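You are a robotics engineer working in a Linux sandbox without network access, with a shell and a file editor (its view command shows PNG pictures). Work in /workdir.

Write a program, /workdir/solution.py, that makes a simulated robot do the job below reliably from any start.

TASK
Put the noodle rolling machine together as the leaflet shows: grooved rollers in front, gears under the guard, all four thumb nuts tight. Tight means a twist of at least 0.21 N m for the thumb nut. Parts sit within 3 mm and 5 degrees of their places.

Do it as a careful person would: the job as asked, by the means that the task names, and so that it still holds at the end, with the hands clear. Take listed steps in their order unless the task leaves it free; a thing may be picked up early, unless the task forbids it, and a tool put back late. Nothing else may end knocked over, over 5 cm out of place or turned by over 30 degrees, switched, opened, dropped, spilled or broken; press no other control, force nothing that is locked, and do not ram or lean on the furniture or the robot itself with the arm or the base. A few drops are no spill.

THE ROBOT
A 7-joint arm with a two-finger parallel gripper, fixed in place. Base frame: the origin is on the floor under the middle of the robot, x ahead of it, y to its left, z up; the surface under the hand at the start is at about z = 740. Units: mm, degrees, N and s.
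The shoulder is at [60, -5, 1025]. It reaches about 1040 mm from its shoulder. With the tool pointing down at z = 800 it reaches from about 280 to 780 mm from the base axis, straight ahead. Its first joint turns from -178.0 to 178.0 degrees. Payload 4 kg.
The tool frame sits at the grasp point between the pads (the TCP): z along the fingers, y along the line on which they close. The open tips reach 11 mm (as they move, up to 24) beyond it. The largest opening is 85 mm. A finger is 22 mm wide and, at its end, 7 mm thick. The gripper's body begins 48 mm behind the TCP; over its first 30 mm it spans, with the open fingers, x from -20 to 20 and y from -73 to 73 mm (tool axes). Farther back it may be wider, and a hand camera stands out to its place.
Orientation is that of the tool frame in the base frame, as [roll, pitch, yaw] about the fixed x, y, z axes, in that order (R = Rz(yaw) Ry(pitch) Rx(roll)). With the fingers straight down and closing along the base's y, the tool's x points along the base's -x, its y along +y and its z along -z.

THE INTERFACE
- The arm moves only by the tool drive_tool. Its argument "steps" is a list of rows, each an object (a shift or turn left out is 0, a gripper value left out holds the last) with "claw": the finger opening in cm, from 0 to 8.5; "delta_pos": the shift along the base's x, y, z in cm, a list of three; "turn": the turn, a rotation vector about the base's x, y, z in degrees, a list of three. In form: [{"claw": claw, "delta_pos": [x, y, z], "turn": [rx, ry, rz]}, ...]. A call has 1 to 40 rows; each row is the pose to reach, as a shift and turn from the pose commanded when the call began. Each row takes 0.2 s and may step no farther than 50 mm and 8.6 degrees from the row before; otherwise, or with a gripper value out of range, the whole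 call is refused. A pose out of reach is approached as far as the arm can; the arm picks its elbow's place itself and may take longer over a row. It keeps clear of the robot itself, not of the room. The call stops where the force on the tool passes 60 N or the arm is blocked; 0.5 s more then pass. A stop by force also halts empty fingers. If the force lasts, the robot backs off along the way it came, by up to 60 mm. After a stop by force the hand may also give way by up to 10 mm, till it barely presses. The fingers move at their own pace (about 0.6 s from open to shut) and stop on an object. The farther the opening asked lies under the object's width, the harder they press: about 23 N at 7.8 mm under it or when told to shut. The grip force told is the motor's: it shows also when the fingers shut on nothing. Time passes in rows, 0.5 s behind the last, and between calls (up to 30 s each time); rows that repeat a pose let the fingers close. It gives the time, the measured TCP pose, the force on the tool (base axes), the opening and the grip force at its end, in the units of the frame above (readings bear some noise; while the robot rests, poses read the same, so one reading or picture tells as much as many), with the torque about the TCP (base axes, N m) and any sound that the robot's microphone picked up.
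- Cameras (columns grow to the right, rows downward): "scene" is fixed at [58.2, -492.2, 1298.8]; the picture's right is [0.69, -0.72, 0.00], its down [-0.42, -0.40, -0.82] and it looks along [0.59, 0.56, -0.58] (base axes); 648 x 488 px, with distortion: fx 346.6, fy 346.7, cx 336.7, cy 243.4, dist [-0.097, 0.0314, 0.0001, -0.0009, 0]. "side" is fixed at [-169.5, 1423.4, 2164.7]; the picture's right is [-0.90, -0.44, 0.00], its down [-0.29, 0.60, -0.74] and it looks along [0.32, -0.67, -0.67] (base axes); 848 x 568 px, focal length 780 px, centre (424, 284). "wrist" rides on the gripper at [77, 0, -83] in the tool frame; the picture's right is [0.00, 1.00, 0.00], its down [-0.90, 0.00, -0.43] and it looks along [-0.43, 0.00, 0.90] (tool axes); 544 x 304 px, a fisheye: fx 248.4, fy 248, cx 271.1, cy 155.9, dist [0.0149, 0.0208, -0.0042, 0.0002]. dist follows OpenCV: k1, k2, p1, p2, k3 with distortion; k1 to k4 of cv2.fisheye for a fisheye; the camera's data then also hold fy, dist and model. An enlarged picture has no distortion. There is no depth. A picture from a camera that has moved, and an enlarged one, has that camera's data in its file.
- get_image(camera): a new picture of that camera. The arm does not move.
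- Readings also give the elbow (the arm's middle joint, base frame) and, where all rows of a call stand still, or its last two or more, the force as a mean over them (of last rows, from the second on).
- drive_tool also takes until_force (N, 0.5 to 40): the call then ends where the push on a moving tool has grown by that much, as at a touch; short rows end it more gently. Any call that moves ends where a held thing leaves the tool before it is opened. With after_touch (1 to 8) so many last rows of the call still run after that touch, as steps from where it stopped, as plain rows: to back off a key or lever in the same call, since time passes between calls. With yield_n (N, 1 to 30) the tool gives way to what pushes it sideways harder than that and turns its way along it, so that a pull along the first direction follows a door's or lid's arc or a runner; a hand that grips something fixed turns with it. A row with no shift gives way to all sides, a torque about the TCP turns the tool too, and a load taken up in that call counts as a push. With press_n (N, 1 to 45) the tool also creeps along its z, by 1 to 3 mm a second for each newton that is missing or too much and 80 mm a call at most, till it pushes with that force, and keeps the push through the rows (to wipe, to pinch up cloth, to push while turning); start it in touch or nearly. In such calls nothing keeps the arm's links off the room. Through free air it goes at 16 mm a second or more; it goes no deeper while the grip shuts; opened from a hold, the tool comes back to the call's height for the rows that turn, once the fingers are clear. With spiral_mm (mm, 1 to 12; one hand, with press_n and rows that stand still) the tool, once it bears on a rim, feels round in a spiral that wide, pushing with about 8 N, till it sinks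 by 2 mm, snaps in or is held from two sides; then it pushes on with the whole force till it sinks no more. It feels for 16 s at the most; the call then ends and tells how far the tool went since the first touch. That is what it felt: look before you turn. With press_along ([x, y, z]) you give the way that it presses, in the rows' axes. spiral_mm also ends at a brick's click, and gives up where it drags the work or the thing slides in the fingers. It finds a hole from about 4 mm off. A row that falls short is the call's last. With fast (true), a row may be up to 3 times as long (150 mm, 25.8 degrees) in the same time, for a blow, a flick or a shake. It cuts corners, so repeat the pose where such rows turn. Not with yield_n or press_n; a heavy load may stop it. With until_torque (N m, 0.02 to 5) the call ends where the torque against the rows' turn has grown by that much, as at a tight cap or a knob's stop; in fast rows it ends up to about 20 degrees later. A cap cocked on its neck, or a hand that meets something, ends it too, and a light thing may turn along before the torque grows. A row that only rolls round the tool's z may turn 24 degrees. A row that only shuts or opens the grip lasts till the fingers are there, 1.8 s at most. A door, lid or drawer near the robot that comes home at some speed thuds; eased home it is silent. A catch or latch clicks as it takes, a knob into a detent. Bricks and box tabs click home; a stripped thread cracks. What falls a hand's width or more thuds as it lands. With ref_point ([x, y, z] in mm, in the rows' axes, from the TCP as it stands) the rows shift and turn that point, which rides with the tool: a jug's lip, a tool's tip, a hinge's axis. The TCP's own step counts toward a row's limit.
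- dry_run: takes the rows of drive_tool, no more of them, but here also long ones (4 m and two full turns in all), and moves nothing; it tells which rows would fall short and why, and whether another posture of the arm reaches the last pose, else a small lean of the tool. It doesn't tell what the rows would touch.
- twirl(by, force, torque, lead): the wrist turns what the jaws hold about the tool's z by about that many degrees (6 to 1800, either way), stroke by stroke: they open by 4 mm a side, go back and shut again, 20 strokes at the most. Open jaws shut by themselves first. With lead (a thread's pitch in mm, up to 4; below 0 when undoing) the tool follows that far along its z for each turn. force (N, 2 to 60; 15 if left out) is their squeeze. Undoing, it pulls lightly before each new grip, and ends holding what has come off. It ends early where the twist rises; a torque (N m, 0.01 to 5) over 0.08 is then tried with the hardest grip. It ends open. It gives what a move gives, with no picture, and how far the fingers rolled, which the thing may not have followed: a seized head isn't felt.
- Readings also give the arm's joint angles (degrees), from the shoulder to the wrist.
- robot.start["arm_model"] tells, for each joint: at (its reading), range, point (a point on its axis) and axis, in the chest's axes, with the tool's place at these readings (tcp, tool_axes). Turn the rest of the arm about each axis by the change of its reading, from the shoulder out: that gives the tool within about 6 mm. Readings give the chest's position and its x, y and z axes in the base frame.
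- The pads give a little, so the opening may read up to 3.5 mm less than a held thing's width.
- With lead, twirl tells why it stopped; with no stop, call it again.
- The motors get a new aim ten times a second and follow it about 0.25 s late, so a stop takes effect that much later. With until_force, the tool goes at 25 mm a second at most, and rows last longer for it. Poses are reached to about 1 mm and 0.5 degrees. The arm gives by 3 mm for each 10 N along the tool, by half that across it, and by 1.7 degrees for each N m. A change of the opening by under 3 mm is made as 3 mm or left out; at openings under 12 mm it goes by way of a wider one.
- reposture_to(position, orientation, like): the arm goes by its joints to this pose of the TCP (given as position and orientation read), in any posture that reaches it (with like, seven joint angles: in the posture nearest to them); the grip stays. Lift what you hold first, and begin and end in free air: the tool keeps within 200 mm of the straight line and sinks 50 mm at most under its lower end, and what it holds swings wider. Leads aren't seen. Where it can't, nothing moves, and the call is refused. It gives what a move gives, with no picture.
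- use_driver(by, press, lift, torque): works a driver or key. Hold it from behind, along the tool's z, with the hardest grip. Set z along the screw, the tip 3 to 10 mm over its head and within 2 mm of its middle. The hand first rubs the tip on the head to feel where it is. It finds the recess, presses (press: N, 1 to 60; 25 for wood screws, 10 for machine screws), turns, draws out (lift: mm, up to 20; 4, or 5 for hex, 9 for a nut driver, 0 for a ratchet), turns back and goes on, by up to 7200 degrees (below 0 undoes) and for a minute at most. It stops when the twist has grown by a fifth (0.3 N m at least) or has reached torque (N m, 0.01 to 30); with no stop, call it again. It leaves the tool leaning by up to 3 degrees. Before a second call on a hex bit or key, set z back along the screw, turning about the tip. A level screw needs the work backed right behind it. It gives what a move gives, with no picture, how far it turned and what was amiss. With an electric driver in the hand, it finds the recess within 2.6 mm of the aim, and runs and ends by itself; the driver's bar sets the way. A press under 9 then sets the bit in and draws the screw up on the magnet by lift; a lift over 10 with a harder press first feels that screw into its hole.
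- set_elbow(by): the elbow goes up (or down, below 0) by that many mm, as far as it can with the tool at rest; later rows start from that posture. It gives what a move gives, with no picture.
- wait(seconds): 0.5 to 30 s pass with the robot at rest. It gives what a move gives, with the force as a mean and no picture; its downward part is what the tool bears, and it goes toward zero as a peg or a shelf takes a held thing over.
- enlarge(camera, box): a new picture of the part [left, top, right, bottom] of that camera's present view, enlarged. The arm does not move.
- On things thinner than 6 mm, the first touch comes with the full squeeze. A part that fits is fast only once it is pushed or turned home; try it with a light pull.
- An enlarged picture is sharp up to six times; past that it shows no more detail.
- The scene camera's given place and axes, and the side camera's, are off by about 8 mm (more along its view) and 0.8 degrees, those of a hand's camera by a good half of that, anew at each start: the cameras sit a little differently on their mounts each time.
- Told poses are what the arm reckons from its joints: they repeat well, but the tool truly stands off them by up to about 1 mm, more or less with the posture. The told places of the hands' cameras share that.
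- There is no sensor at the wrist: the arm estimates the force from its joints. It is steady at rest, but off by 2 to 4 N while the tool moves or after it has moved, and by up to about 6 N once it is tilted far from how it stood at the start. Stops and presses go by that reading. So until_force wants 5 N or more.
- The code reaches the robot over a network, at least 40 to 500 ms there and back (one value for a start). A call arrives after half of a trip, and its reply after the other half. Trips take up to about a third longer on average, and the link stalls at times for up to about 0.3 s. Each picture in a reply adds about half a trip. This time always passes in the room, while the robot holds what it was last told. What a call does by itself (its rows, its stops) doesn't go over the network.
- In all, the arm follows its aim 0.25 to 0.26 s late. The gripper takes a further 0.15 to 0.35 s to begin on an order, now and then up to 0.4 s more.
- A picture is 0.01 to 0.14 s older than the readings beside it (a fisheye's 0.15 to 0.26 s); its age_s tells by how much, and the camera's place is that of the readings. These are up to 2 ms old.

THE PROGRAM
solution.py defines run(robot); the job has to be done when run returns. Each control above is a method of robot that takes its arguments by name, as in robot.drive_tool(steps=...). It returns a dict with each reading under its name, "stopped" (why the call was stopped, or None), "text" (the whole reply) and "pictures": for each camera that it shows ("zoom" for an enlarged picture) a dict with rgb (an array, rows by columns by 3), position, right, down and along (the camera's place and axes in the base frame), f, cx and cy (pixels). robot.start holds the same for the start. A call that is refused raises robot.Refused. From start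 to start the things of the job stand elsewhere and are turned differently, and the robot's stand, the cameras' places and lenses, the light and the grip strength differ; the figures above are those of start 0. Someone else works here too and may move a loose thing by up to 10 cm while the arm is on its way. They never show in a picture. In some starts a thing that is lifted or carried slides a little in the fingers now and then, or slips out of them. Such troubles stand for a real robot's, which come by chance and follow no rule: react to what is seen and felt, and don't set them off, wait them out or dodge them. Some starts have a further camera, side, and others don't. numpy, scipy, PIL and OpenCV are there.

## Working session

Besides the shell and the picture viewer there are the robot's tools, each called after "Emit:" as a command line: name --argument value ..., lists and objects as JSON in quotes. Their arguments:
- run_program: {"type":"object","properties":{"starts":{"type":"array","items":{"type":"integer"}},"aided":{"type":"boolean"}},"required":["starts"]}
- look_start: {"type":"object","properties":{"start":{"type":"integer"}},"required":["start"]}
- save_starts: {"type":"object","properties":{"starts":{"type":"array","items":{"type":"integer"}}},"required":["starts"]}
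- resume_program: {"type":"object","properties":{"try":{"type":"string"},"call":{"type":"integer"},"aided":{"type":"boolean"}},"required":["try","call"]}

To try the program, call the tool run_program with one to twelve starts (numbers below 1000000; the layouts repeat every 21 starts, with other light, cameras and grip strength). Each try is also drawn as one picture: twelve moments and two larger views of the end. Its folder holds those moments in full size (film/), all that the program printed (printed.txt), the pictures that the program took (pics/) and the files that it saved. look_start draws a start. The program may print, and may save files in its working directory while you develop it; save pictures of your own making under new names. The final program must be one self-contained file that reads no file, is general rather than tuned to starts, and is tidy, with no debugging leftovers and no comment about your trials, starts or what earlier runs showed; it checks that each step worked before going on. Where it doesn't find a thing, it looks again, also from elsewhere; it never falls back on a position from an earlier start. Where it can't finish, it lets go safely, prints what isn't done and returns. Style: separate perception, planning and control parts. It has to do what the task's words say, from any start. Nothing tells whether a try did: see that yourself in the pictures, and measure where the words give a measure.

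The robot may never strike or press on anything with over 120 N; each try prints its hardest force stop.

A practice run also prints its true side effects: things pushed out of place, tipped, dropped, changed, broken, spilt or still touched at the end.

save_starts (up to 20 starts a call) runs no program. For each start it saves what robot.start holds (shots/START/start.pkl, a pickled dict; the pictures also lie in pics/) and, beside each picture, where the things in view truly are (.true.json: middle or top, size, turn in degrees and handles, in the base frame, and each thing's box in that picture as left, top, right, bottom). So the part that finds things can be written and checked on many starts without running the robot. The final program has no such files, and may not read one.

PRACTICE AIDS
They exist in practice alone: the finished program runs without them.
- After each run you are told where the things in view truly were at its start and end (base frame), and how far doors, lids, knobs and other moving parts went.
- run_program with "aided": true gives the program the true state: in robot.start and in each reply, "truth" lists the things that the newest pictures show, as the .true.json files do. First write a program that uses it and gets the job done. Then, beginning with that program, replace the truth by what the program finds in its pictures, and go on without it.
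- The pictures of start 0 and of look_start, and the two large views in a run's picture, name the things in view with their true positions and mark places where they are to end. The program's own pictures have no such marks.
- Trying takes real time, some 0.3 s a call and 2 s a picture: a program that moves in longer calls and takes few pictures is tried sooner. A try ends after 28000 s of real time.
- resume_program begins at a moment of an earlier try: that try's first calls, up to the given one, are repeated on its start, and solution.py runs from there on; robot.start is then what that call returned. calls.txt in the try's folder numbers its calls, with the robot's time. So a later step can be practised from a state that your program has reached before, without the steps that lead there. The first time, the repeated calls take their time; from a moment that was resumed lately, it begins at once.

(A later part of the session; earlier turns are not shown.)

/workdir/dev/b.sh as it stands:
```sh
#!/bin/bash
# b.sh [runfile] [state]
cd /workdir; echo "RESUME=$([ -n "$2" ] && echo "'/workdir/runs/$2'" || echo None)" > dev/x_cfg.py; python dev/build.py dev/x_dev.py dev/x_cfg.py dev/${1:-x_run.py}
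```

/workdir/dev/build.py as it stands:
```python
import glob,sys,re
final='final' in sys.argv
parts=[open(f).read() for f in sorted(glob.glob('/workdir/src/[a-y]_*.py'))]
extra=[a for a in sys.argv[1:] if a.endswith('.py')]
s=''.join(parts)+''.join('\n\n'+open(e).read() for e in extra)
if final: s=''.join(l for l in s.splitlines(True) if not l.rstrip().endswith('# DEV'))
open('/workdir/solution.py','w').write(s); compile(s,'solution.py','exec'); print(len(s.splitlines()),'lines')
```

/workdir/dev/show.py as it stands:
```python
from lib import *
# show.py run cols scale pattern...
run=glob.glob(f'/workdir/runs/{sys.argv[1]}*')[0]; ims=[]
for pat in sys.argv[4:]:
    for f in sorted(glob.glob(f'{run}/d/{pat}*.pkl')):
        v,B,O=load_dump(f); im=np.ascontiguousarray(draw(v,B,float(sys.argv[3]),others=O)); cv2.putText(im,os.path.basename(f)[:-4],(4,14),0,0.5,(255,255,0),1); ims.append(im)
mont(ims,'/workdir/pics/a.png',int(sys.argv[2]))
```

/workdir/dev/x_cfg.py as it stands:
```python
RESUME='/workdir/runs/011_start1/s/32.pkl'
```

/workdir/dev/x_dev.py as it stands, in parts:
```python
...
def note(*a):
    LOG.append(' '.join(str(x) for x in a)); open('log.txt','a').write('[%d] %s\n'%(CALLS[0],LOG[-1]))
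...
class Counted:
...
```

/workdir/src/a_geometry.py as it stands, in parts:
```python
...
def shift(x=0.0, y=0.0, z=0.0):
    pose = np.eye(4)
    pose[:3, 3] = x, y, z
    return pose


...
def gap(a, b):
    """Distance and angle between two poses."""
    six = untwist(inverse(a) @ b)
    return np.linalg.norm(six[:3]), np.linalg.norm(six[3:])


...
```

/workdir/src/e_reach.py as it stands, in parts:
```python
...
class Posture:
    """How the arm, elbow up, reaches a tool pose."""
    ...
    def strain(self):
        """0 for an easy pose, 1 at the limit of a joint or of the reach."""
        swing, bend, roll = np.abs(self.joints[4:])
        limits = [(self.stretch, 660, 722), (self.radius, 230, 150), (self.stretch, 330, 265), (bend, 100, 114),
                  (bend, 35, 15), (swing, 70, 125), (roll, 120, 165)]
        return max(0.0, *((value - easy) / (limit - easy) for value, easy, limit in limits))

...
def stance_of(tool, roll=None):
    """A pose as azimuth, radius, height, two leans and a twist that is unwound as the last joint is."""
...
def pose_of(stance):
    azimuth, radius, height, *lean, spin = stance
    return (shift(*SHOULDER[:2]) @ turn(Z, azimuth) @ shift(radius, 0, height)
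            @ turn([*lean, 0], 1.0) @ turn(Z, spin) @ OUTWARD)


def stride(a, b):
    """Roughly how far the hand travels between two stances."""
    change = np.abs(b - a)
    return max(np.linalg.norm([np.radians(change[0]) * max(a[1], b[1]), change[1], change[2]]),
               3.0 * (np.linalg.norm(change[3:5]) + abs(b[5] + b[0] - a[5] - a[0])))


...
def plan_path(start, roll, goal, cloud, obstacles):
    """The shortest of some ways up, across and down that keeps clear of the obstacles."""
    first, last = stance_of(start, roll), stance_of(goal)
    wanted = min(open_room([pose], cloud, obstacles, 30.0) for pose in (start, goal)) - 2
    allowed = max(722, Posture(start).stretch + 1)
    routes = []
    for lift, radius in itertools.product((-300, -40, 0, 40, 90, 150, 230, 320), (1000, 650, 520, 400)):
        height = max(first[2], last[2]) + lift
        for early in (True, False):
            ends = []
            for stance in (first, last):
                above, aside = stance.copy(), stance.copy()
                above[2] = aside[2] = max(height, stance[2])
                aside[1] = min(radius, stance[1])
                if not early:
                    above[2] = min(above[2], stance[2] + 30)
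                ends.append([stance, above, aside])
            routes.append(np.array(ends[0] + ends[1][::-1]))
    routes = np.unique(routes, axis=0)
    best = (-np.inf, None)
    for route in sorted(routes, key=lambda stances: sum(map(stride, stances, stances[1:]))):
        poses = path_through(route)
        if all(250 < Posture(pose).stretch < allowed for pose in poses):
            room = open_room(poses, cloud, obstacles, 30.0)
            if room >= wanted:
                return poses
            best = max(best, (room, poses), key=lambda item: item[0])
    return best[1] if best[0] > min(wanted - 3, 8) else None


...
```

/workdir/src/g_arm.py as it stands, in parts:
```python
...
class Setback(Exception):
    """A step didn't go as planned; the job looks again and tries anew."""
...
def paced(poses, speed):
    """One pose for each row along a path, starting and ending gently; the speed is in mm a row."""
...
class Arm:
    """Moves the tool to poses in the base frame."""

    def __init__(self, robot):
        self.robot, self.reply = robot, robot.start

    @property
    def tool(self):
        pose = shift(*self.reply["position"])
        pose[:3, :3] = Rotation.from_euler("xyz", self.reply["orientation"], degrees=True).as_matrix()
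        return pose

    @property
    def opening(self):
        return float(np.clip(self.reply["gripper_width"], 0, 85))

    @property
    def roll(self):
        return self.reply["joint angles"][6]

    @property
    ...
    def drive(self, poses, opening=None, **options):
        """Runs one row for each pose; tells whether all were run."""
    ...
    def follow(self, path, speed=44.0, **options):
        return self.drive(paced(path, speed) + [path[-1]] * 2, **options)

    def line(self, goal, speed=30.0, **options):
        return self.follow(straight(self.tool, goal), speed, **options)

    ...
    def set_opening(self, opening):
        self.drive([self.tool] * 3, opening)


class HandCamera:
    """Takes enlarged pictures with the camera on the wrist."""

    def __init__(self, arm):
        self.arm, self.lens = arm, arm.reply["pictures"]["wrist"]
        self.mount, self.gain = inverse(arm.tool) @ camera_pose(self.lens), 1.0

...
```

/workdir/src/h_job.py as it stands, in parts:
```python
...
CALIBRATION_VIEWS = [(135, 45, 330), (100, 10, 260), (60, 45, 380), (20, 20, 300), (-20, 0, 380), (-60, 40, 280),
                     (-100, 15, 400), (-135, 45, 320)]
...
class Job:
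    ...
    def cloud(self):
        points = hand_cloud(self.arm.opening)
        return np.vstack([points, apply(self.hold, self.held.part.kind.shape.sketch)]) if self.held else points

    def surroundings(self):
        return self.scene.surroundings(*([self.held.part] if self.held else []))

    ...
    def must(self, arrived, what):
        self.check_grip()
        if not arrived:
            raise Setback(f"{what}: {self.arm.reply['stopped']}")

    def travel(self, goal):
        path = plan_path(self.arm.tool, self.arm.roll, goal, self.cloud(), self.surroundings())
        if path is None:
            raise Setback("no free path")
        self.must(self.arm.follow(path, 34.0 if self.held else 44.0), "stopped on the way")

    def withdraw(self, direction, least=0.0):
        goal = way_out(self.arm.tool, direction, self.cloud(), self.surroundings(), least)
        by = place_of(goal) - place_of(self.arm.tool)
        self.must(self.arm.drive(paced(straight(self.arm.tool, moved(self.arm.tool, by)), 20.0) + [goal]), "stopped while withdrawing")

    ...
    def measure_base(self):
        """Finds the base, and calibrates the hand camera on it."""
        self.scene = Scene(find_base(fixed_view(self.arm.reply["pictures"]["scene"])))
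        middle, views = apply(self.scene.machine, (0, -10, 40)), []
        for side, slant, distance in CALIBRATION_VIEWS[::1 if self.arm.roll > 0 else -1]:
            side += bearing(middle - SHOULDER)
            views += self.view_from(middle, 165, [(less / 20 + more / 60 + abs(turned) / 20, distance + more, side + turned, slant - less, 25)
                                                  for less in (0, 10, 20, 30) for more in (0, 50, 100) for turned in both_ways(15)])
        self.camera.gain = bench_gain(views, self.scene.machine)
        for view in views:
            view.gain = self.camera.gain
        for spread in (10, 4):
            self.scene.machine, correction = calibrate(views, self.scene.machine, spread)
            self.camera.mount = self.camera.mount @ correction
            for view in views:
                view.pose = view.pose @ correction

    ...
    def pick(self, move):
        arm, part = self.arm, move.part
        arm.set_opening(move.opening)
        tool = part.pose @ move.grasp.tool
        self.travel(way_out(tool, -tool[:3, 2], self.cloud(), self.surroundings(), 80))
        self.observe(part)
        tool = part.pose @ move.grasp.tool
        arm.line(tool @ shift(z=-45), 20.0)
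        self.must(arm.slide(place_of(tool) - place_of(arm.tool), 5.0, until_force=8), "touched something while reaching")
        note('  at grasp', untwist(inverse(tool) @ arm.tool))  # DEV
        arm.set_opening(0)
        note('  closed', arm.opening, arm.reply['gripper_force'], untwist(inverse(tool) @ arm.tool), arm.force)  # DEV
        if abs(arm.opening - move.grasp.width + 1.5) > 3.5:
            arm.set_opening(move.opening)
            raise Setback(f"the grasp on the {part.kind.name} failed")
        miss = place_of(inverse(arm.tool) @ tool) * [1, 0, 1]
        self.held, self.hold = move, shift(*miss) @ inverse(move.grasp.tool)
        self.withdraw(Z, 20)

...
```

Emit:
resume_program --try "011_start1" --call 32

```text
start 1: the program ran to its end; ended at 117 s after 12 calls; force stops 0; side effects: none; picture: runs/012_start1/film.png
truly, at the start (base frame, mm): side frame middle [527.0, -191.0, 787.0], turned -97.0 degrees; clamp bar middle [355.0, -255.0, 746.0], turned 0.0 degrees; side frame middle [651.0, -256.0, 787.0], turned -94.0 degrees; clamp bar middle [397.0, -236.0, 746.0], turned -6.0 degrees; grooved roller middle [352.0, 271.0, 764.0], turned -70.0 degrees; grooved roller middle [410.0, 291.0, 764.0], turned -70.0 degrees; smooth roller middle [469.0, 312.0, 764.0], turned -70.0 degrees; drive roller middle [522.0, 348.0, 764.0], turned -70.0 degrees; bearing block middle [316.0, -276.0, 751.0], turned 175.0 degrees; bearing block middle [614.0, -426.0, 751.0], turned 16.0 degrees; bearing block middle [461.0, -443.0, 751.0], turned 168.0 degrees; bearing block middle [641.0, -75.0, 751.0], turned 147.0 degrees; gear guard middle [769.0, -354.0, 786.0], turned -67.0 degrees; feed table middle [630.0, 388.0,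 771.0], turned -92.0 degrees; hand wheel middle [854.0, 369.0, 782.0], turned -72.0 degrees; thumb nut middle [473.0, -357.0, 747.0], turned -63.0 degrees
truly, at the end (base frame, mm): side frame middle [527.0, -191.0, 787.0], turned -97.0 degrees; clamp bar middle [355.0, -255.0, 746.0], turned 0.0 degrees; side frame middle [651.0, -256.0, 787.0], turned -94.0 degrees; clamp bar middle [397.0, -236.0, 746.0], turned -6.0 degrees; grooved roller middle [352.0, 271.0, 764.0], turned -70.0 degrees; grooved roller middle [410.0, 291.0, 764.0], turned -70.0 degrees; smooth roller middle [469.0, 312.0, 764.0], turned -70.0 degrees; drive roller middle [522.0, 348.0, 764.0], turned -70.0 degrees; bearing block middle [316.0, -276.0, 751.0], turned 175.0 degrees; bearing block middle [614.0, -426.0, 751.0], turned 16.0 degrees; bearing block middle [461.0, -443.0, 751.0], turned 168.0 degrees; bearing block middle [641.0, -75.0, 751.0], turned 147.0 degrees; gear guard middle [769.0, -354.0, 786.0], turned -67.0 degrees; feed table middle [630.0, 388.0, 771.0], turned -92.0 degrees; hand wheel middle [854.0, 369.0, 782.0], turned -72.0 degrees; thumb nut middle [473.0, -357.0, 747.0], turned -63.0 degrees
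```

```bash
cd /workdir; cat runs/012_start1/log.txt; cut -c1-170 runs/012_start1/q.txt
```

```text
[32] start [-84.1 -41.1 -76.8  69.4 -57.  100.6  39.3] [53.86 13.98  0.   70.82 -0.13 77.3  -0.5 ] 56.1 [ 360.2  412.2 1167.3]
[33] home [-134.8  -24.3 -104.5   78.4  -23.6   94.6   27.1] [-0.03 11.6   0.   79.79 -0.   88.41  0.23] 61.9 [ 460.    -0.2 1120.1]
[34] rep [-2.5 11.8 -3.1 79.6  0.6 88.7 -0.5] [-0.   11.69  0.   79.7  -0.   88.6   0.  ] 68.6 [ 459.6    0.  1119.9]
[34] time_s: 68.6
position: [459.6, 0.0, 1119.9]
orientation: [-180.0, 0.0, 0.0]
force: [-0.4, -0.5, 0.2]
torque: [0.22, -0.06, 0.0]
gripper_width: 85.2
gripper_force: 0.0
joint angles: [-2.5, 11.8, -3.1, 
[35] at [ 33.1  37.1 -27.7  87.1  18.7  60.7  44.6] [49.99 33.81  0.   87.9  -0.02 58.52 59.92] 73.1 [381.7 383.3 899.9]
[36] at [-36.8  48.1  29.1  63.9 -22.2  73.3 -46. ] [-50.02  46.46   0.    63.01   0.01  70.75 -59.88] 81.0 [ 445.6 -460.   900.6]
[37] at [-23.   26.2 -31.4 107.1  16.9  51.4 113.5] [ -0.14  22.63   0.   107.95  -0.29  49.47 130.33] 89.0 [460.4   0.2 899.4]
[38] at [ 47.6  40.2  13.6  80.2 -14.2  40.9 -89.6] [ 40.03  39.97   0.    79.88  -0.11  40.05 -99.97] 95.8 [557.  417.9 900.3]
[39] at [-106.4   36.6  -75.6  109.7   18.    59.    75.6] [-56.86  15.78   0.   111.15 -22.12  60.96 119.12] 102.0 [ 328.6 -225.   950.4]
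[40] at [-19.5  17.  -25.3  97.1   7.8  67.4  -7.9] [ 0.   15.06  0.   97.85  0.   66.9  -0.1 ] 105.0 [460.   -0.  999.5]
[41] at [-46.3  46.4   8.4  63.4  -6.7  70.8 -55.6] [-50.09  46.45   0.    63.1   -0.28  70.6  -59.82] 109.8 [ 446.3 -459.7  900.2]
[42] elbow [-46.3  46.4   8.4  63.4  -6.7  70.8 -55.6] [-50.11  46.36   0.    63.24  -0.33  70.46 -59.78] 110.7 [ 446.3 -459.6  900.4]
[42] time_s: 110.7
position: [446.3, -459.6, 900.4]
orientation: [-179.9, 0.3, -110.0]
force: [-0.7, 0.5, -1.2]
torque: [-0.07, -0.08, -0.19]
gripper_width: 85.2
gripper_force: 0.1
joint angles: [-46.3, 46
[43] elbow [-25.1  56.2  61.   64.8 -47.3  82.8 -32. ] [-50.07  46.37   0.    63.39  -0.24  70.26 -59.75] 113.3 [ 446.3 -459.6  899.6]
[44] rep [-50.4  46.5  -0.3  63.1  -0.2  70.6 -59.7] [-50.13  46.48   0.    63.07  -0.42  70.57 -59.73] 116.8 [ 446.8 -459.7  900.1]
33 drive_tool t=61.9 [460.0, -0.2, 1120.1] [180.0, -0.2, 0.2] q=[-134.8, -24.3, -104.5, 78.4, -23.6, 94.6, 27.1] el=[176.0, 136.1, 1405.9] F=[0.0, 1.2, -1.9] w=85.2 
34 reposture_to t=68.6 [459.6, 0.0, 1119.9] [-180.0, 0.0, 0.0] q=[-2.5, 11.8, -3.1, 79.6, 0.6, 88.7, -0.5] el=[145.0, -9.0, 1436.9] F=[-0.4, -0.5, 0.2] w=85.2 
35 drive_tool t=73.1 [381.7, 383.3, 899.9] [-179.8, 0.1, 109.9] q=[33.1, 37.1, -27.7, 87.1, 18.7, 60.7, 44.6] el=[273.9, 131.9, 1361.9] F=[-0.3, -0.5, -1.4] w=85.2 
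36 drive_tool t=81.0 [445.6, -460.0, 900.6] [179.8, 0.1, -109.9] q=[-36.8, 48.1, 29.1, 63.9, -22.2, 73.3, -46.0] el=[309.2, -193.9, 1303.1] F=[-0.2, 0.2, -0.4] w=85.2 
37 drive_tool t=89.0 [460.4, 0.2, 899.4] [179.9, -0.2, 130.0] q=[-23.0, 26.2, -31.4, 107.1, 16.9, 51.4, 113.5] el=[226.1, -77.0, 1404.0] F=[0.2, -0.2, 0.9] w=85.2 
38 drive_tool t=95.8 [557.0, 417.9, 900.3] [-160.2, 3.5, -59.4] q=[47.6, 40.2, 13.6, 80.2, -14.2, 40.9, -89.6] el=[248.1, 198.1, 1345.0] F=[-0.3, 0.7, 0.8] w=85.2 
39 drive_tool t=102.0 [328.6, -225.0, 950.4] [179.9, -20.1, 50.1] q=[-106.4, 36.6, -75.6, 109.7, 18.0, 59.0, 75.6] el=[-18.8, -232.9, 1365.9] F=[2.5, 0.2, -1.3] w=85.2 
40 drive_tool t=105.0 [460.0, -0.0, 999.5] [180.0, -0.2, -0.1] q=[-19.5, 17.0, -25.3, 97.1, 7.8, 67.4, -7.9] el=[171.0, -46.2, 1427.9] F=[-0.5, 0.3, -0.3] w=85.2 
41 drive_tool t=109.8 [446.3, -459.7, 900.2] [-180.0, 0.3, -110.0] q=[-46.3, 46.4, 8.4, 63.4, -6.7, 70.8, -55.6] el=[267.0, -224.9, 1314.2] F=[-0.7, 0.5, -1.2] w=85.2 
42 set_elbow t=110.7 [446.3, -459.6, 900.4] [-179.9, 0.3, -110.0] q=[-46.3, 46.4, 8.4, 63.4, -6.7, 70.8, -55.6] el=[266.9, -223.9, 1315.1] F=[-0.7, 0.5, -1.2] w=85.2 
43 set_elbow t=113.3 [446.3, -459.6, 899.6] [-179.9, 0.2, -109.9] q=[-25.1, 56.2, 61.0, 64.8, -47.3, 82.8, -32.0] el=[376.2, -157.0, 1254.0] F=[-0.4, 1.5, -0.3] w=85.2 
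44 reposture_to t=116.8 [446.8, -459.7, 900.1] [-179.9, 0.4, -110.0] q=[-50.4, 46.5, -0.3, 63.1, -0.2, 70.6, -59.7] el=[250.0, -237.9, 1315.1] F=[-0.2, 1.5, -1.7] w=85.2 
```

```bash
cd /workdir; python - <<'E'
p='src/e_reach.py'; s=open(p).read()
s=s.replace("(bend, 35, 15), (swing, 70, 125), (roll, 120, 165)]","(bend, 35, 15), (swing, 70, 125), (roll, 120, 165), (self.joints[1], 14, 4)]")
s=s.replace('''    allowed = max(722, Posture(start).stretch + 1)
''','''    longest, steepest = max(722, Posture(start).stretch + 1), min(4, Posture(start).joints[1] - 1)
''')
s=s.replace("if all(250 < Posture(pose).stretch < allowed for pose in poses):","if all(250 < posture.stretch < longest and posture.joints[1] > steepest for posture in map(Posture, poses)):")
s=s.replace('''def stride(a, b):''','''def home_pose(tool):
    """A pose high in free air, in the direction of a given one."""
    return pose_of([np.clip(stance_of(tool)[0], -45, 45), 400, 1120, 0, 0, 0])


def stride(a, b):''')
open(p,'w').write(s)
p='src/g_arm.py'; s=open(p).read()
s=s.replace('''    @property
    def force(self):''','''    @property
    def drift(self):
        """How far the joints are from the posture with the elbow up."""
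        return np.abs(self.reply["joint angles"] - Posture(self.tool).joints).max()

    @property
    def force(self):''')
s=s.replace('''        return self.drive(paced(path, speed) + [path[-1]] * 2, **options)
''','''        return self.drive(paced(path, speed) + [path[-1]] * 2, **options) and max(gap(self.tool, path[-1])) < 4
''')
s=s.replace('''        self.drive([self.tool] * 3, opening)
''','''        self.drive([self.tool] * 3, opening)

    def raise_elbow(self):
        self.reply = self.robot.set_elbow(by=150)

    def reposture(self):
        self.reply = self.robot.reposture_to(position=self.reply["position"], orientation=self.reply["orientation"],
                                             like=Posture(self.tool).joints.tolist())
''')
open(p,'w').write(s)
p='src/h_job.py'; s=open(p).read()
a=s.index('    def travel(self'); b=s.index('    def withdraw(')
s=s[:a]+'''    def cross(self, goal):
        path = plan_path(self.arm.tool, self.arm.roll, goal, self.cloud(), self.surroundings())
        if path is None:
            raise Setback("no free path")
        self.must(self.arm.follow(path, 34.0 if self.held else 44.0), "stopped on the way")

    def go_home(self):
        self.cross(home_pose(self.arm.tool))
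        if self.arm.drift > 15:
            self.arm.reposture()

    def travel(self, goal):
        """Goes to a pose in free air, and raises the elbow, which drifts aside on the way."""
        self.cross(goal)
        if self.arm.drift > 15:
            self.arm.raise_elbow()
        if self.arm.drift > 60:
            self.go_home()
            self.cross(goal)

'''+s[b:]
s=s.replace('''        for side, slant, distance in CALIBRATION_VIEWS[::1 if self.arm.roll > 0 else -1]:''','''        self.go_home()
        for side, slant, distance in CALIBRATION_VIEWS:''')
s=s.replace('''        arm.line(tool @ shift(z=-45), 20.0)
''','''        self.must(arm.line(tool @ shift(z=-45), 20.0), "stopped while reaching")
''')
open(p,'w').write(s)
E
dev/b.sh
```

```text
1811 lines
```

Emit:
run_program --starts '[1]' --aided true

```text
start 1: the program ran to its end; ended at 480 s after 272 calls; force stops 0; side effects: nm bar1 is still touched; picture: runs/013_start1/film.png
truly, at the start (base frame, mm): side frame middle [527.0, -191.0, 787.0], turned -97.0 degrees; clamp bar middle [355.0, -255.0, 746.0], turned 0.0 degrees; side frame middle [651.0, -256.0, 787.0], turned -94.0 degrees; clamp bar middle [397.0, -236.0, 746.0], turned -6.0 degrees; grooved roller middle [352.0, 271.0, 764.0], turned -70.0 degrees; grooved roller middle [410.0, 291.0, 764.0], turned -70.0 degrees; smooth roller middle [469.0, 312.0, 764.0], turned -70.0 degrees; drive roller middle [522.0, 348.0, 764.0], turned -70.0 degrees; bearing block middle [316.0, -276.0, 751.0], turned 175.0 degrees; bearing block middle [614.0, -426.0, 751.0], turned 16.0 degrees; bearing block middle [461.0, -443.0, 751.0], turned 168.0 degrees; bearing block middle [641.0, -75.0, 751.0], turned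 147.0 degrees; gear guard middle [769.0, -354.0, 786.0], turned -67.0 degrees; feed table middle [630.0, 388.0, 771.0], turned -92.0 degrees; hand wheel middle [854.0, 369.0, 782.0], turned -72.0 degrees; thumb nut middle [473.0, -357.0, 747.0], turned -63.0 degrees
truly, at the end (base frame, mm): side frame middle [500.0, 79.0, 801.0], turned -90.0 degrees; clamp bar middle [355.0, -255.0, 746.0], turned 0.0 degrees; side frame middle [500.0, -79.0, 801.0], turned -90.0 degrees; clamp bar middle [501.0, 79.0, 867.0], turned -90.0 degrees; grooved roller middle [470.0, -4.0, 820.0], turned -90.0 degrees; grooved roller middle [470.0, -4.0, 788.0], turned -90.0 degrees; smooth roller middle [530.0, -4.0, 788.0], turned -90.0 degrees; drive roller middle [530.0, 11.0, 820.0], turned -90.0 degrees; bearing block middle [530.0, -79.0, 836.0], turned 90.0 degrees; bearing block middle [470.0, -79.0, 836.0], turned 90.0 degrees; bearing block middle [470.0, 79.0, 836.0], turned -90.0 degrees; bearing block middle [530.0, 79.0, 836.0], turned 90.0 degrees; gear guard middle [769.0, -354.0, 786.0], turned -67.0 degrees; feed table middle [630.0, 388.0, 771.0], turned -92.0 degrees; hand wheel middle [854.0, 369.0, 782.0], turned -72.0 degrees; thumb nut middle [473.0, -357.0, 747.0], turned -63.0 degrees
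calib 8 8 [-24.18  -0.17  -3.1    0.68   0.39  -0.55   2.08   0.12 -12.32   0.14   0.54   0.21] rms 1.1
calib 8 8 [-0.02  0.01 -0.01  0.01  0.01  0.02 -0.06  0.07 -0.05  0.01  0.01 -0.01] rms 0.97
time_s: 480.1
position: [501.1, 79.3, 886.7]
orientation: [-179.7, 0.3, -0.3]
force: [-1.4, 1.1, 0.9]
torque: [-0.08, -0.25, -0.12]
gripper_width: 18.0
gripper_force: 27.2
joint angles: [9.8, 29.0, 0.
```

```bash
cd /workdir; cut -c1-150 runs/013_start1/log.txt | sed 's/stopped in row.*/STOP/' | head -150
```

```text
[41] missing []
[41] left frame <- side frame seat w 18 32 lean 0 t 67.8
[45]   see side frame 0.91 [-0.34  0.2  -0.02 -0.04  0.04  0.11]
[47]   at grasp [ 0.02 -0.21 -0.53 -0.27  0.06  0.38]
[48]   closed 18.0 26.6 [ 0.05  0.09 -0.73 -0.27  0.06  0.38] [-0.5 -0.3  0.8]
[51]   hold 0.82 [-0.18 -0.04  1.28  0.03  0.17 -0.13] width 18.0 F [ 0.6  0.  -7.2]
[52]   machine [ 0.24  0.04  0.14 -0.02 -0.03 -0.02]
[57]   aimed [-0.22  0.3   0.45 -0.15 -0.12  0.14]
[58]     push left 116.9 off [  -1.03    0.21 -116.85] F [ 0.3  1.2 -6. ] None
[59]     push left 2.6 off [-0.23  0.18 -2.55] F [ 0.   1.2 -6.1] None
[60]     push left -1.2 off [-0.51  0.48  1.25] F [-0.8  0.  -5.8] None
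[63]   inspect 0.95 [-0.38 -0.28  0.01  0.36  0.13  0.08]
[63] right frame <- side frame seat w 18 32 lean 0 t 136.8
[66]   see side frame 0.85 [ 0.16  0.36 -0.02 -0.04  0.04  0.04]
[68]   at grasp [ 0.44 -0.13 -0.17  0.04  0.26 -0.03]
[69]   closed 18.0 26.3 [ 0.46  0.17 -0.17 -0.06  0.26  0.07] [-0.3 -0.3 -0.8]
[72]   hold 0.82 [ 0.11 -0.1   1.26 -0.28 -0.09  0.02] width 18.0 F [ 0.3  0.6 -6.1]
[73]   machine [-0.05 -0.45  0.04 -0.01 -0.05 -0.01]
[78]   aimed [-0.24  0.83  0.42  0.03  0.    0.07]
[79]     push left 115.7 off [   0.21   -0.31 -115.72] F [ 0.  -0.7 -5.5] None
[80]     push left 3.3 off [-0.44  0.28 -3.33] F [ 0.2  0.7 -5.7] None
[81]     push left -1.1 off [-0.45  0.31  1.07] F [ 0.6 -0.1 -5. ] None
[84]   inspect 0.93 [-0.69  0.19  0.29  0.51  0.14 -0.04]
[84] lower front roller <- grooved roller seat w 32 46 lean 0 t 173.5
[88]   see grooved roller 0.82 [ 0.63  0.08 -0.36 -0.   -0.05 -0.14]
[90]   at grasp [ 0.41 -0.16 -0.19 -0.1   0.13 -0.17]
[91]   closed 31.7 26.2 [ 0.44  0.07 -0.29 -0.2   0.13 -0.17] [-0.7  0.7  0.1]
[95]   hold 0.85 [-0.62 -0.11  0.39  0.06  0.73  0.11] width 31.7 F [ 0.5  1.7 -2.2]
[96]   machine [-0.17  0.15 -0.11 -0.04 -0.03 -0.04]
[99]   aimed [-0.1  -0.03 -0.21  0.04 -0.32  0.21]
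[100]     push left 61.6 off [ -0.53  -0.15 -61.62] F [-0.1  0.9 -3.8] None
[101]     push left 2.4 off [ 0.52 -0.49 -2.43] F [-0.6 -0.9 -3.2] None
[102]     push left 0.1 off [-0.05 -0.89 -0.12] F [-0.1  1.5 -1.4] None
[105]   inspect 0.90 [ 0.76  0.63 -1.32  0.03 -0.43  0.11]
[105] lower rear roller <- smooth roller seat w 32 46 lean 0 t 209.2
[108]   see smooth roller 0.86 [ 0.65 -0.08 -0.3   0.   -0.12 -0.15]
[110]   at grasp [-0.09 -0.48 -0.3   0.1  -0.17  0.  ]
[111]   closed 31.7 26.9 [-0.03 -0.35 -0.5   0.1  -0.17  0.1 ] [-0.9  0.6 -0.2]
[115]   hold 0.86 [-0.45 -0.11  1.51  0.07  0.6  -0.01] width 31.7 F [ 0.1  0.2 -2.8]
[116]   machine [-0.14  0.36 -0.29  0.04 -0.03 -0.  ]
[122]   aimed [ 0.21 -0.31  0.48 -0.15  0.13  0.1 ]
[123]     push left 60.2 off [ -0.42   0.19 -60.17] F [-0.7  1.9 -3.6] None
[124]     push left 2.8 off [-0.15  0.24 -2.77] F [ 0.2  0.7 -2.2] None
[125]     push left 1.3 off [ 0.17  0.24 -1.27] F [-0.5  0.  -2.1] STOP
[128]   inspect 0.95 [ 0.28 -0.36  0.23  0.03 -0.39  0.06]
[128] upper front roller <- grooved roller seat w 32 46 lean 0 t 246.3
[131]   see grooved roller 0.86 [ 0.41 -0.17 -0.46  0.   -0.08 -0.37]
[133]   at grasp [-0.47 -0.22  0.03 -0.1   0.03  0.15]
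[134]   closed 31.7 26.9 [-0.44  0.   -0.07 -0.1   0.03  0.15] [-1.5 -0.3  0.9]
[138]   hold 0.86 [-0.45 -0.12  0.68  0.26  0.82 -0.15] width 31.7 F [-0.4  1.  -3.6]
[139]   machine [ 0.08  0.16 -0.02  0.    0.03  0.01]
[146]   aimed [-0.39  0.05  0.23 -0.3  -0.15 -0.26]
[147]     push left 28.6 off [ -1.04  -0.17 -28.63] F [-0.9  1.2 -3.5] None
[148]     push left 3.1 off [-0.56 -0.21 -3.14] F [-0.2  0.4 -4.1] None
[149]     push left 0.1 off [-0.01 -0.03 -0.15] F [-0.8  1.4 -1. ] None
[152]   inspect 0.86 [ 0.5   0.03 -1.11  0.01 -0.33 -0.45]
[152] drive roller <- drive roller seat w 32 46 lean 0 t 283.0
[155]   see drive roller 0.76 [ 0.4  -1.18 -0.25 -0.   -0.06  1.21]
[157]   at grasp [0.12 0.19 0.48 0.2  0.   0.37]
[158]   closed 31.7 26.8 [0.02 0.15 0.28 0.2  0.   0.37] [-1.   0.9 -0.8]
[162]   hold 0.87 [-0.28 -0.11 -0.41  0.04  0.67  0.17] width 31.7 F [-0.5  0.2 -3.7]
[163]   machine [-0.22  0.2  -0.27  0.01 -0.05  0.02]
[166]   aimed [ 0.05 -0.38 -0.02 -0.    0.29  0.  ]
[167]     push left 29.4 off [  0.38   0.27 -29.37] F [ 0.2 -0.3 -3.1] None
[168]     push left 2.4 off [ 0.52  0.07 -2.37] F [-0.8 -0.2 -2.8] None
[169]     push left 0.7 off [ 0.54 -0.33 -0.67] F [-1.2  1.8  1.8] None
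[172]   inspect 0.93 [ 0.29 -0.01  0.03  0.03 -0.4   0.01]
[172] front left block <- bearing block seat w 24.8 38.8 lean 0 t 316.1
[176]   see bearing block 0.87 [ 0.09  0.39  0.07  0.04 -0.03  0.13]
[178]   at grasp [ 0.06  0.34  0.35  0.13 -0.44 -0.36]
[179]   closed 25.7 26.8 [-0.04  0.36  0.45  0.13 -0.44 -0.36] [-0.9  1.2 -0.9]
[182]   hold 0.98 [ 0.67  0.16 -1.12 -0.01  0.37 -0.39] width 25.7 F [-0.2  0.3 -2.8]
[183]   machine [-0.27 -0.18 -0.68 -0.08  0.36  0.01]
[186]   aimed [ 0.16  0.22  0.03 -0.06  0.14  0.16]
[187]     push left 16.6 off [  0.36   0.47 -16.64] F [ 1.1  0.9 -0.9] None
[188]     push left 3.3 off [ 0.32  0.06 -3.34] F [ 1.7  2.2 -0.3] None
[189]     push left 2.2 off [ 0.34  0.26 -2.24] F [1.3 1.4 0.7] STOP
[192]   inspect 0.99 [-0.1   0.43  1.83  0.43 -0.39  0.67]
[192] rear left block <- bearing block seat w 24.8 38.8 lean 0 t 349.5
[196]   see bearing block 0.84 [-0.04  0.24  0.09 -0.09 -0.01  0.32]
[198]   at grasp [ 0.25  0.66 -0.27 -0.    0.09  0.17]
[199]   closed 25.2 26.8 [ 0.28  0.52 -0.07  0.1   0.1   0.17] [ 0.   1.2 -0.4]
[202]   hold 0.97 [ 0.29  0.12 -0.48  0.15 -0.04  0.22] width 25.2 F [ 0.4 -0.8 -1.7]
[203]   machine [-0.26  0.08 -0.51 -0.09  0.37  0.1 ]
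[206]   aimed [-0.27 -0.1  -0.27  0.05  0.29 -0.13]
[207]     push left 16.7 off [  0.44   0.07 -16.73] F [ 0.  -0.5 -0.2] None
[208]     push left 3.4 off [ 0.22 -0.08 -3.42] F [ 0.7  1.1 -0.7] None
[209]     push left 1.4 off [ 0.93 -0.09 -1.43] F [0.  1.4 4.2] None
[212]   inspect 0.99 [-0.12 -0.57  1.86 -0.29 -0.2   0.76]
[212] front right block <- bearing block seat w 24.8 38.8 lean 0 t 381.9
[215]   see bearing block 0.82 [-0.28 -0.19  0.02 -0.09 -0.06  0.31]
[217]   at grasp [-0.33 -0.23  0.2   0.14  0.09 -0.27]
[218]   closed 25.7 27.0 [-0.33 -0.23  0.    0.14  0.09 -0.27] [0.4 0.5 1.2]
[221]   hold 0.94 [-0.62 -0.11 -0.14 -0.49  0.57  0.49] width 25.7 F [ 0.9  0.3 -2.7]
[222]   machine [-0.32 -0.44 -0.49 -0.12  0.51 -0.05]
[227]   aimed [ 0.98 -0.12  0.72 -0.09  0.11 -0.05]
[228]     push left 16.9 off [ -0.44  -0.67 -16.91] F [-0.6  0.  -0.8] None
[229]     push left 2.5 off [ 0.03 -0.66 -2.52] F [-0.1 -0.4 -1.9] None
[230]     push left 1.0 off [ 0.56 -0.54 -1.03] F [-0.1 -0.3  0.1] STOP
[233]   inspect 0.94 [ 0.64 -0.27  0.23  0.1  -0.55  0.65]
[233] rear right block <- bearing block seat w 24.8 30.8 lean 0 t 417.3
[236]   see bearing block 0.52 [ 0.45  0.14  0.23 -0.03  0.03 -0.6 ]
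[238]   at grasp [-0.41  0.5   0.19  0.34 -0.22  0.01]
[239]   closed 25.2 27.4 [-0.5   0.61  0.09  0.34 -0.22  0.01] [-0.5  0.6  1.1]
[242]   hold 0.99 [ 0.29 -0.06 -0.28 -0.3   0.33 -0.01] width 25.2 F [-0.4  0.3 -3.5]
[243]   machine [ 0.11 -0.18 -0.22 -0.1   0.52  0.04]
[246]   aimed [ 0.29 -0.24 -0.12  0.13 -0.06 -0.05]
[247]     push left 16.7 off [  0.07  -0.5  -16.68] F [-0.8  0.  -0.6] None
[248]     push left 3.8 off [-0.33 -0.25 -3.78] F [-0.5  0.9 -0.1] None
[249]     push left 1.4 off [ 0.6   0.06 -1.39] F [-1.4  1.5  0.8] STOP
[252]   inspect 0.98 [-0.2  -0.96  2.53 -0.59 -0.02  0.07]
[252] left bar <- clamp bar seat w 17.8 26.8 lean 0 t 448.2
[255]   see clamp bar 0.93 [ 0.71  0.71 -0.15 -0.04  0.   -0.08]
[257]   at grasp [ 0.31  1.   -0.2  -0.1  -0.15  0.24]
[258]   closed 18.0 26.6 [ 0.31  1.   -0.3  -0.2  -0.25  0.24] [-0.7  2.  -0.1]
[261]   hold 0.99 [-0.05 -0.06 -0.22 -0.1   0.53  0.02] width 18.0 F [ 0.2 -1.3 -0.9]
[262]   machine [ 0.25  0.5   0.29  0.03 -0.01 -0.1 ]
[269]   aimed [-0.37 -0.01 -0.16 -0.23 -0.14 -0.25]
[270]     push left 22.2 off [ -0.1    0.19 -22.24] F [-1.4  0.2 -0.9] None
[271]     push left 11.9 off [  0.09   0.22 -11.94] F [-0.8  0.5  1.7] STOP
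[272]     push left 11.9 off [ -0.01   0.22 -11.94] F [-1.4  1.1  0.9] STOP
[272] Traceback (most recent call last):
  File "solution.py", line 1807, in run
    save_state(job); job.fill(seat)
                     ~~~~~~~~^^^^^^
  File "solution.py", line 1750, in fill
    self.install(move)
    ~~~~~~~~~~~~^^^^^^
  File "solution.py", line 1732, in install
    self.enter(move)
    ~~~~~~~~~~^^^^^^
  File "solution.py", line 1720, in enter
    raise Setback(f"the {seat.name} is stuck on its way in")
<run_path>.Setback: the left bar is stuck on its way in

[272] time_s: 480.1
position: [501.1, 79.3, 886.7]
orientation: [-179.7, 0.3, -0.3]
force: [-1.4, 1.1, 0.9]
torque: [-0.08, -0.25, -0.12]
gripper_width: 18.0
gripper_force: 27.2
joint angles: [9.8, 29.0, 0.0, 99.6, -0.4, 51.6, -9.8]
elbow: [262.0, 29.2, 1393.0]
joints allow a turn about the tool's z of: [220.0, -240.0]
chest position: [-0.1, -0.1, 1024.9]
chest axes: [[1.0, 0.0, 0.0], [0.0, 1.0, 0.0], [
```

```bash
cd /workdir; ls runs/013_start1/film; grep -E "^2(6[0-9]|7)" runs/013_start1/q.txt | cut -c1-200; python -c "
import json
for t in json.load(open('shots/1/pics/000_scene.true.json')): print(t)
" | cut -c1-260 | grep -i -E "bar|block" | head -4; cd dev; python show.py 013 2 0.9 '*_261_hold' '*_262_machine'
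```

```text
00_0s.png
01_23s.png
02_44s.png
03_100s.png
04_119s.png
05_150s.png
06_179s.png
07_227s.png
08_271s.png
09_340s.png
10_401s.png
11_480s.png
260 drive_tool t=466.1 [501.4, 79.2, 933.2] [179.9, 0.0, 0.2] q=[10.1, 25.2, 0.1, 95.9, 0.1, 58.9, -9.8] el=[238.1, 26.0, 1405.0] F=[0.2, -1.3, -0.9] w=18.0 
263 drive_tool t=468.2 [500.3, 78.9, 906.1] [-179.7, 0.3, -0.3] q=[9.8, 27.3, 0.0, 98.3, -0.4, 54.7, -9.8] el=[251.1, 27.0, 1399.1] F=[0.7, 1.1, -0.6] w=18.0 
264 drive_tool t=469.4 [500.8, 80.2, 906.0] [-180.0, 0.7, 0.2] q=[10.1, 27.7, 0.0, 97.7, -0.1, 55.3, -9.8] el=[253.1, 28.9, 1397.1] F=[-1.3, 0.8, -1.3] w=18.0 
265 drive_tool t=470.5 [501.6, 79.5, 906.7] [-180.0, 0.7, -0.3] q=[10.0, 27.7, 0.1, 97.5, -0.2, 55.5, -10.1] el=[253.2, 28.9, 1398.1] F=[-1.2, 0.4, -1.3] w=18.0 
266 drive_tool t=471.5 [501.5, 79.5, 906.7] [-180.0, 0.7, -0.3] q=[10.0, 27.7, 0.1, 97.5, -0.2, 55.5, -10.1] el=[253.0, 29.0, 1396.9] F=[-1.2, 0.4, -1.2] w=18.0 
267 drive_tool t=472.5 [500.1, 79.7, 905.8] [-179.7, 0.4, -0.3] q=[9.8, 27.4, 0.0, 98.3, -0.4, 54.7, -9.9] el=[252.1, 28.1, 1397.9] F=[-0.5, 0.9, -2.2] w=18.0 
268 drive_tool t=473.5 [501.4, 79.5, 906.8] [-179.7, 0.4, -0.3] q=[9.8, 27.5, 0.0, 97.9, -0.4, 54.9, -9.8] el=[252.1, 28.1, 1397.9] F=[-1.6, 1.6, -2.0] w=18.0 
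269 drive_tool t=474.5 [500.9, 79.1, 906.1] [-179.7, 0.3, -0.3] q=[9.8, 27.4, 0.0, 98.1, -0.4, 54.8, -9.8] el=[252.1, 28.1, 1397.9] F=[-0.9, 0.7, -2.4] w=18.0 
270 drive_tool t=476.9 [501.1, 79.3, 897.0] [-179.7, 0.4, -0.3] q=[9.8, 28.2, 0.0, 98.8, -0.4, 53.3, -9.8] el=[256.7, 28.1, 1396.1] F=[-1.4, 0.2, -0.9] w=18.0 
271 drive_tool t=478.7 [501.2, 79.3, 886.7] [-179.7, 0.3, -0.3] q=[9.8, 29.0, 0.0, 99.6, -0.4, 51.6, -9.8] el=[262.0, 29.2, 1393.0] F=[-0.8, 0.5, 1.7] w=18.0 stopped in row 6: the force on the tool ch
272 drive_tool t=480.1 [501.1, 79.3, 886.7] [-179.7, 0.3, -0.3] q=[9.8, 29.0, 0.0, 99.6, -0.4, 51.6, -9.8] el=[262.0, 29.2, 1393.0] F=[-1.4, 1.1, 0.9] w=18.0 stopped in row 4: the force on the tool ch
```

View /workdir/runs/013_start1/film.png

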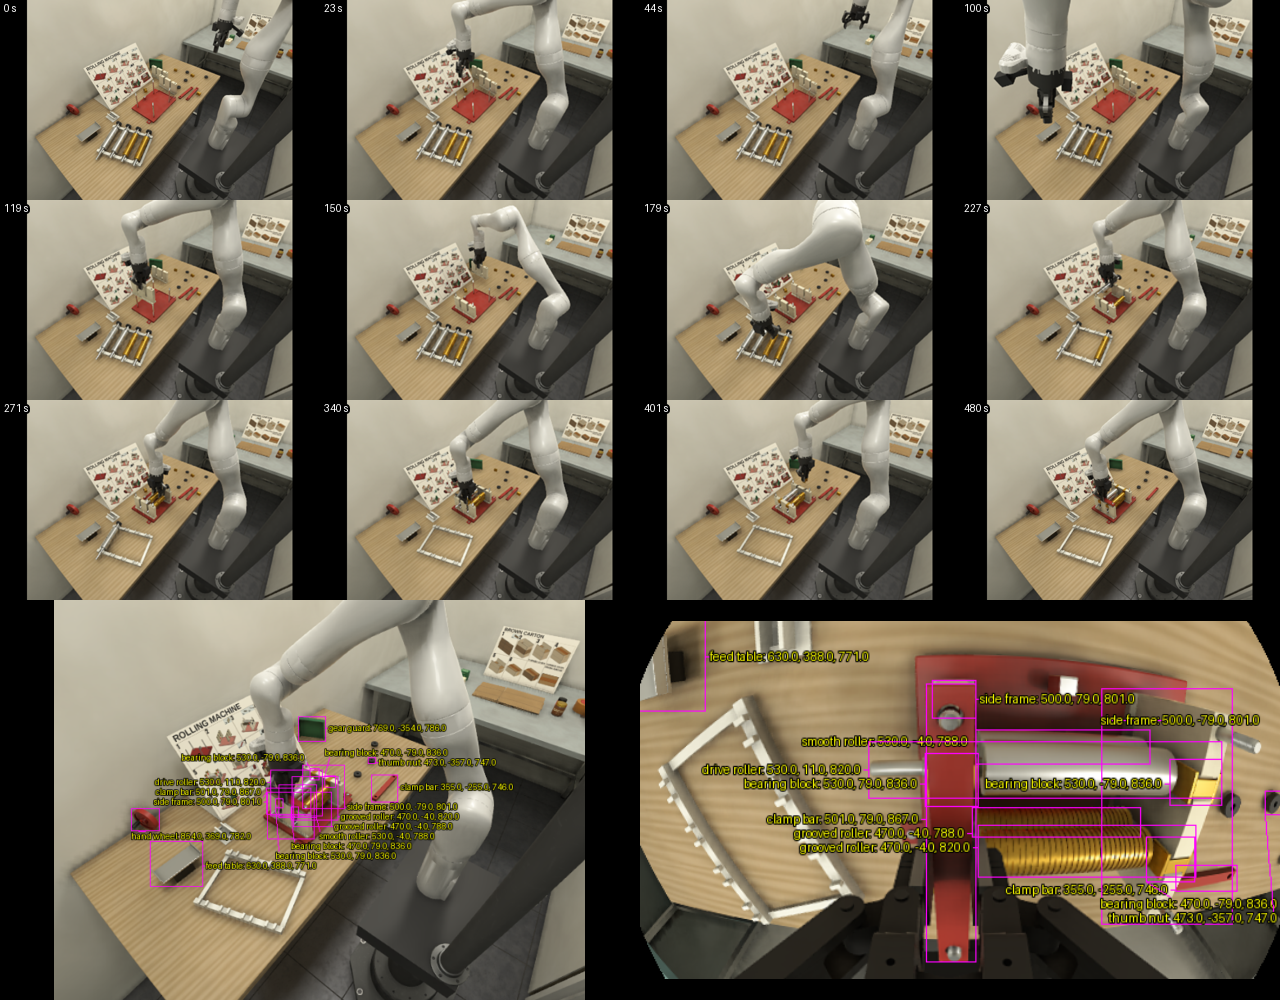

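```bash
cd /workdir; cat > dev/x_exp.py <<'E'
def run(robot):
    robot=Counted(robot); arm=Arm(robot)
    arm.drive([arm.tool]*3,press_n=8,spiral_mm=3); note(arm.reply['text'][:700])
    arm.drive([arm.tool]*3); note(arm.reply['text'][:200])
    robot.get_image(camera='wrist')
E
dev/b.sh x_exp.py; python -c "
import pickle,numpy as np
np.set_printoptions(precision=3,suppress=True)
print(pickle.load(open('runs/013_start1/s/252.pkl','rb'))['machine'])"; ls shots/1/pics; python -c "
import json
d=json.load(open('shots/1/pics/000_scene.true.json')); print(str(d)[:1200])"
```

```text
1802 lines
[[  1.     -0.      0.    500.387]
 [  0.      1.     -0.001   0.193]
 [ -0.      0.001   1.    753.946]
 [  0.      0.      0.      1.   ]]
000_scene.json
000_scene.png
000_scene.true.json
000_side.json
000_side.png
000_side.true.json
000_wrist.json
000_wrist.png
000_wrist.true.json
{'time_s': 0.0, 'things': [{'name': 'side frame', 'centre': [527.0, -191.0, 787.0], 'size': [30.0, 156.0, 94.0], 'yaw': -97.0, 'tilt': 0, 'foot_top_z': [740.0, 834.0], 'box': [321, 181, 367, 233]}, {'name': 'clamp bar', 'centre': [355.0, -255.0, 746.0], 'size': [18.0, 156.0, 12.0], 'yaw': 0.0, 'tilt': 0, 'foot_top_z': [740.0, 752.0], 'box': [387, 213, 419, 246]}, {'name': 'side frame', 'centre': [651.0, -256.0, 787.0], 'size': [30.0, 156.0, 94.0], 'yaw': -94.0, 'tilt': 0, 'foot_top_z': [740.0, 834.0], 'box': [304, 159, 345, 196]}, {'name': 'clamp bar', 'centre': [397.0, -236.0, 746.0], 'size': [18.0, 156.0, 12.0], 'yaw': -6.0, 'tilt': 0, 'foot_top_z': [740.0, 752.0], 'box': [369, 211, 406, 242]}, {'name': 'grooved roller', 'centre': [352.0, 271.0, 764.0], 'size': [202.0, 32.0, 32.0], 'yaw': -70.0, 'tilt': 9, 'foot_top_z': [746.0, 782.0], 'box': [257, 315, 306, 407]}, {'name': 'grooved roller', 'centre':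 [410.0, 291.0, 764.0], 'size': [202.0, 32.0, 32.0], 'yaw': -70.0, 'tilt': 9, 'foot_top_z': [746.0, 782.0], 'box': [227, 308, 281, 397]}, {'name': 'smooth roller', 'centre': [469.0, 312.0, 764.0], 'size': [202.0, 32.0, 32.0], 'yaw': -70.0, 'tilt': 9, 'foot_top_z': [746.0, 782.0], 'bo
```

Emit:
resume_program --try "013_start1" --call 272

```text
start 1: the program ran to its end; ended at 486 s after 3 calls; force stops 0; side effects: nm bar1 is still touched; picture: runs/014_start1/film.png
truly, at the start (base frame, mm): side frame middle [527.0, -191.0, 787.0], turned -97.0 degrees; clamp bar middle [355.0, -255.0, 746.0], turned 0.0 degrees; side frame middle [651.0, -256.0, 787.0], turned -94.0 degrees; clamp bar middle [397.0, -236.0, 746.0], turned -6.0 degrees; grooved roller middle [352.0, 271.0, 764.0], turned -70.0 degrees; grooved roller middle [410.0, 291.0, 764.0], turned -70.0 degrees; smooth roller middle [469.0, 312.0, 764.0], turned -70.0 degrees; drive roller middle [522.0, 348.0, 764.0], turned -70.0 degrees; bearing block middle [316.0, -276.0, 751.0], turned 175.0 degrees; bearing block middle [614.0, -426.0, 751.0], turned 16.0 degrees; bearing block middle [461.0, -443.0, 751.0], turned 168.0 degrees; bearing block middle [641.0, -75.0, 751.0], turned 147.0 degrees; gear guard middle [769.0, -354.0, 786.0], turned -67.0 degrees; feed table middle [630.0, 388.0, 771.0], turned -92.0 degrees; hand wheel middle [854.0, 369.0, 782.0], turned -72.0 degrees; thumb nut middle [473.0, -357.0, 747.0], turned -63.0 degrees
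truly, at the end (base frame, mm): side frame middle [500.0, 79.0, 801.0], turned -90.0 degrees; clamp bar middle [355.0, -255.0, 746.0], turned 0.0 degrees; side frame middle [500.0, -79.0, 801.0], turned -90.0 degrees; clamp bar middle [499.0, 79.0, 855.0], turned -90.0 degrees; grooved roller middle [470.0, -4.0, 820.0], turned -90.0 degrees; grooved roller middle [470.0, -4.0, 788.0], turned -90.0 degrees; smooth roller middle [530.0, -4.0, 788.0], turned -90.0 degrees; drive roller middle [530.0, 11.0, 820.0], turned -90.0 degrees; bearing block middle [530.0, -79.0, 836.0], turned 90.0 degrees; bearing block middle [470.0, -79.0, 836.0], turned 90.0 degrees; bearing block middle [470.0, 79.0, 836.0], turned -90.0 degrees; bearing block middle [530.0, 79.0, 836.0], turned 90.0 degrees; gear guard middle [769.0, -354.0, 786.0], turned -67.0 degrees; feed table middle [630.0, 388.0, 771.0], turned -92.0 degrees; hand wheel middle [854.0, 369.0, 782.0], turned -72.0 degrees; thumb nut middle [473.0, -357.0, 747.0], turned -63.0 degrees
```

```bash
cd /workdir; cat runs/014_start1/log.txt | grep -v -E "chest|elbow|joint"; cd dev; python show.py 013 2 0.9 '*_262_machine' '*_252_inspect'
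```

```text
[1] time_s: 485.1
position: [499.3, 79.5, 874.8]
orientation: [180.0, 0.4, 0.2]
force: [1.1, -0.5, 0.0]
mean force: [-1.37, 0.65, 5.53]
torque: [0.06, 0.03, -0.22]
gripper_width: 18.0
gripper_force: 27.1
the tool went since the first touch: [-1.9, 0.3, -12.1]
stopped in row 3: it sank and bears again, or is held from two sides; the commanded pose is now the measured one
[2] time_s: 486.3
position: [499.3, 79.5, 874.8]
orientation: [180.0, 0.4, 0.2]
force: [-0.4, -0.6, 1.2]
mean force: [0.32, -0.53, 0.86]
torque: [0.06, -0.02, -0.22]
gripper_width: 18.0
gripper_force: 26.
```

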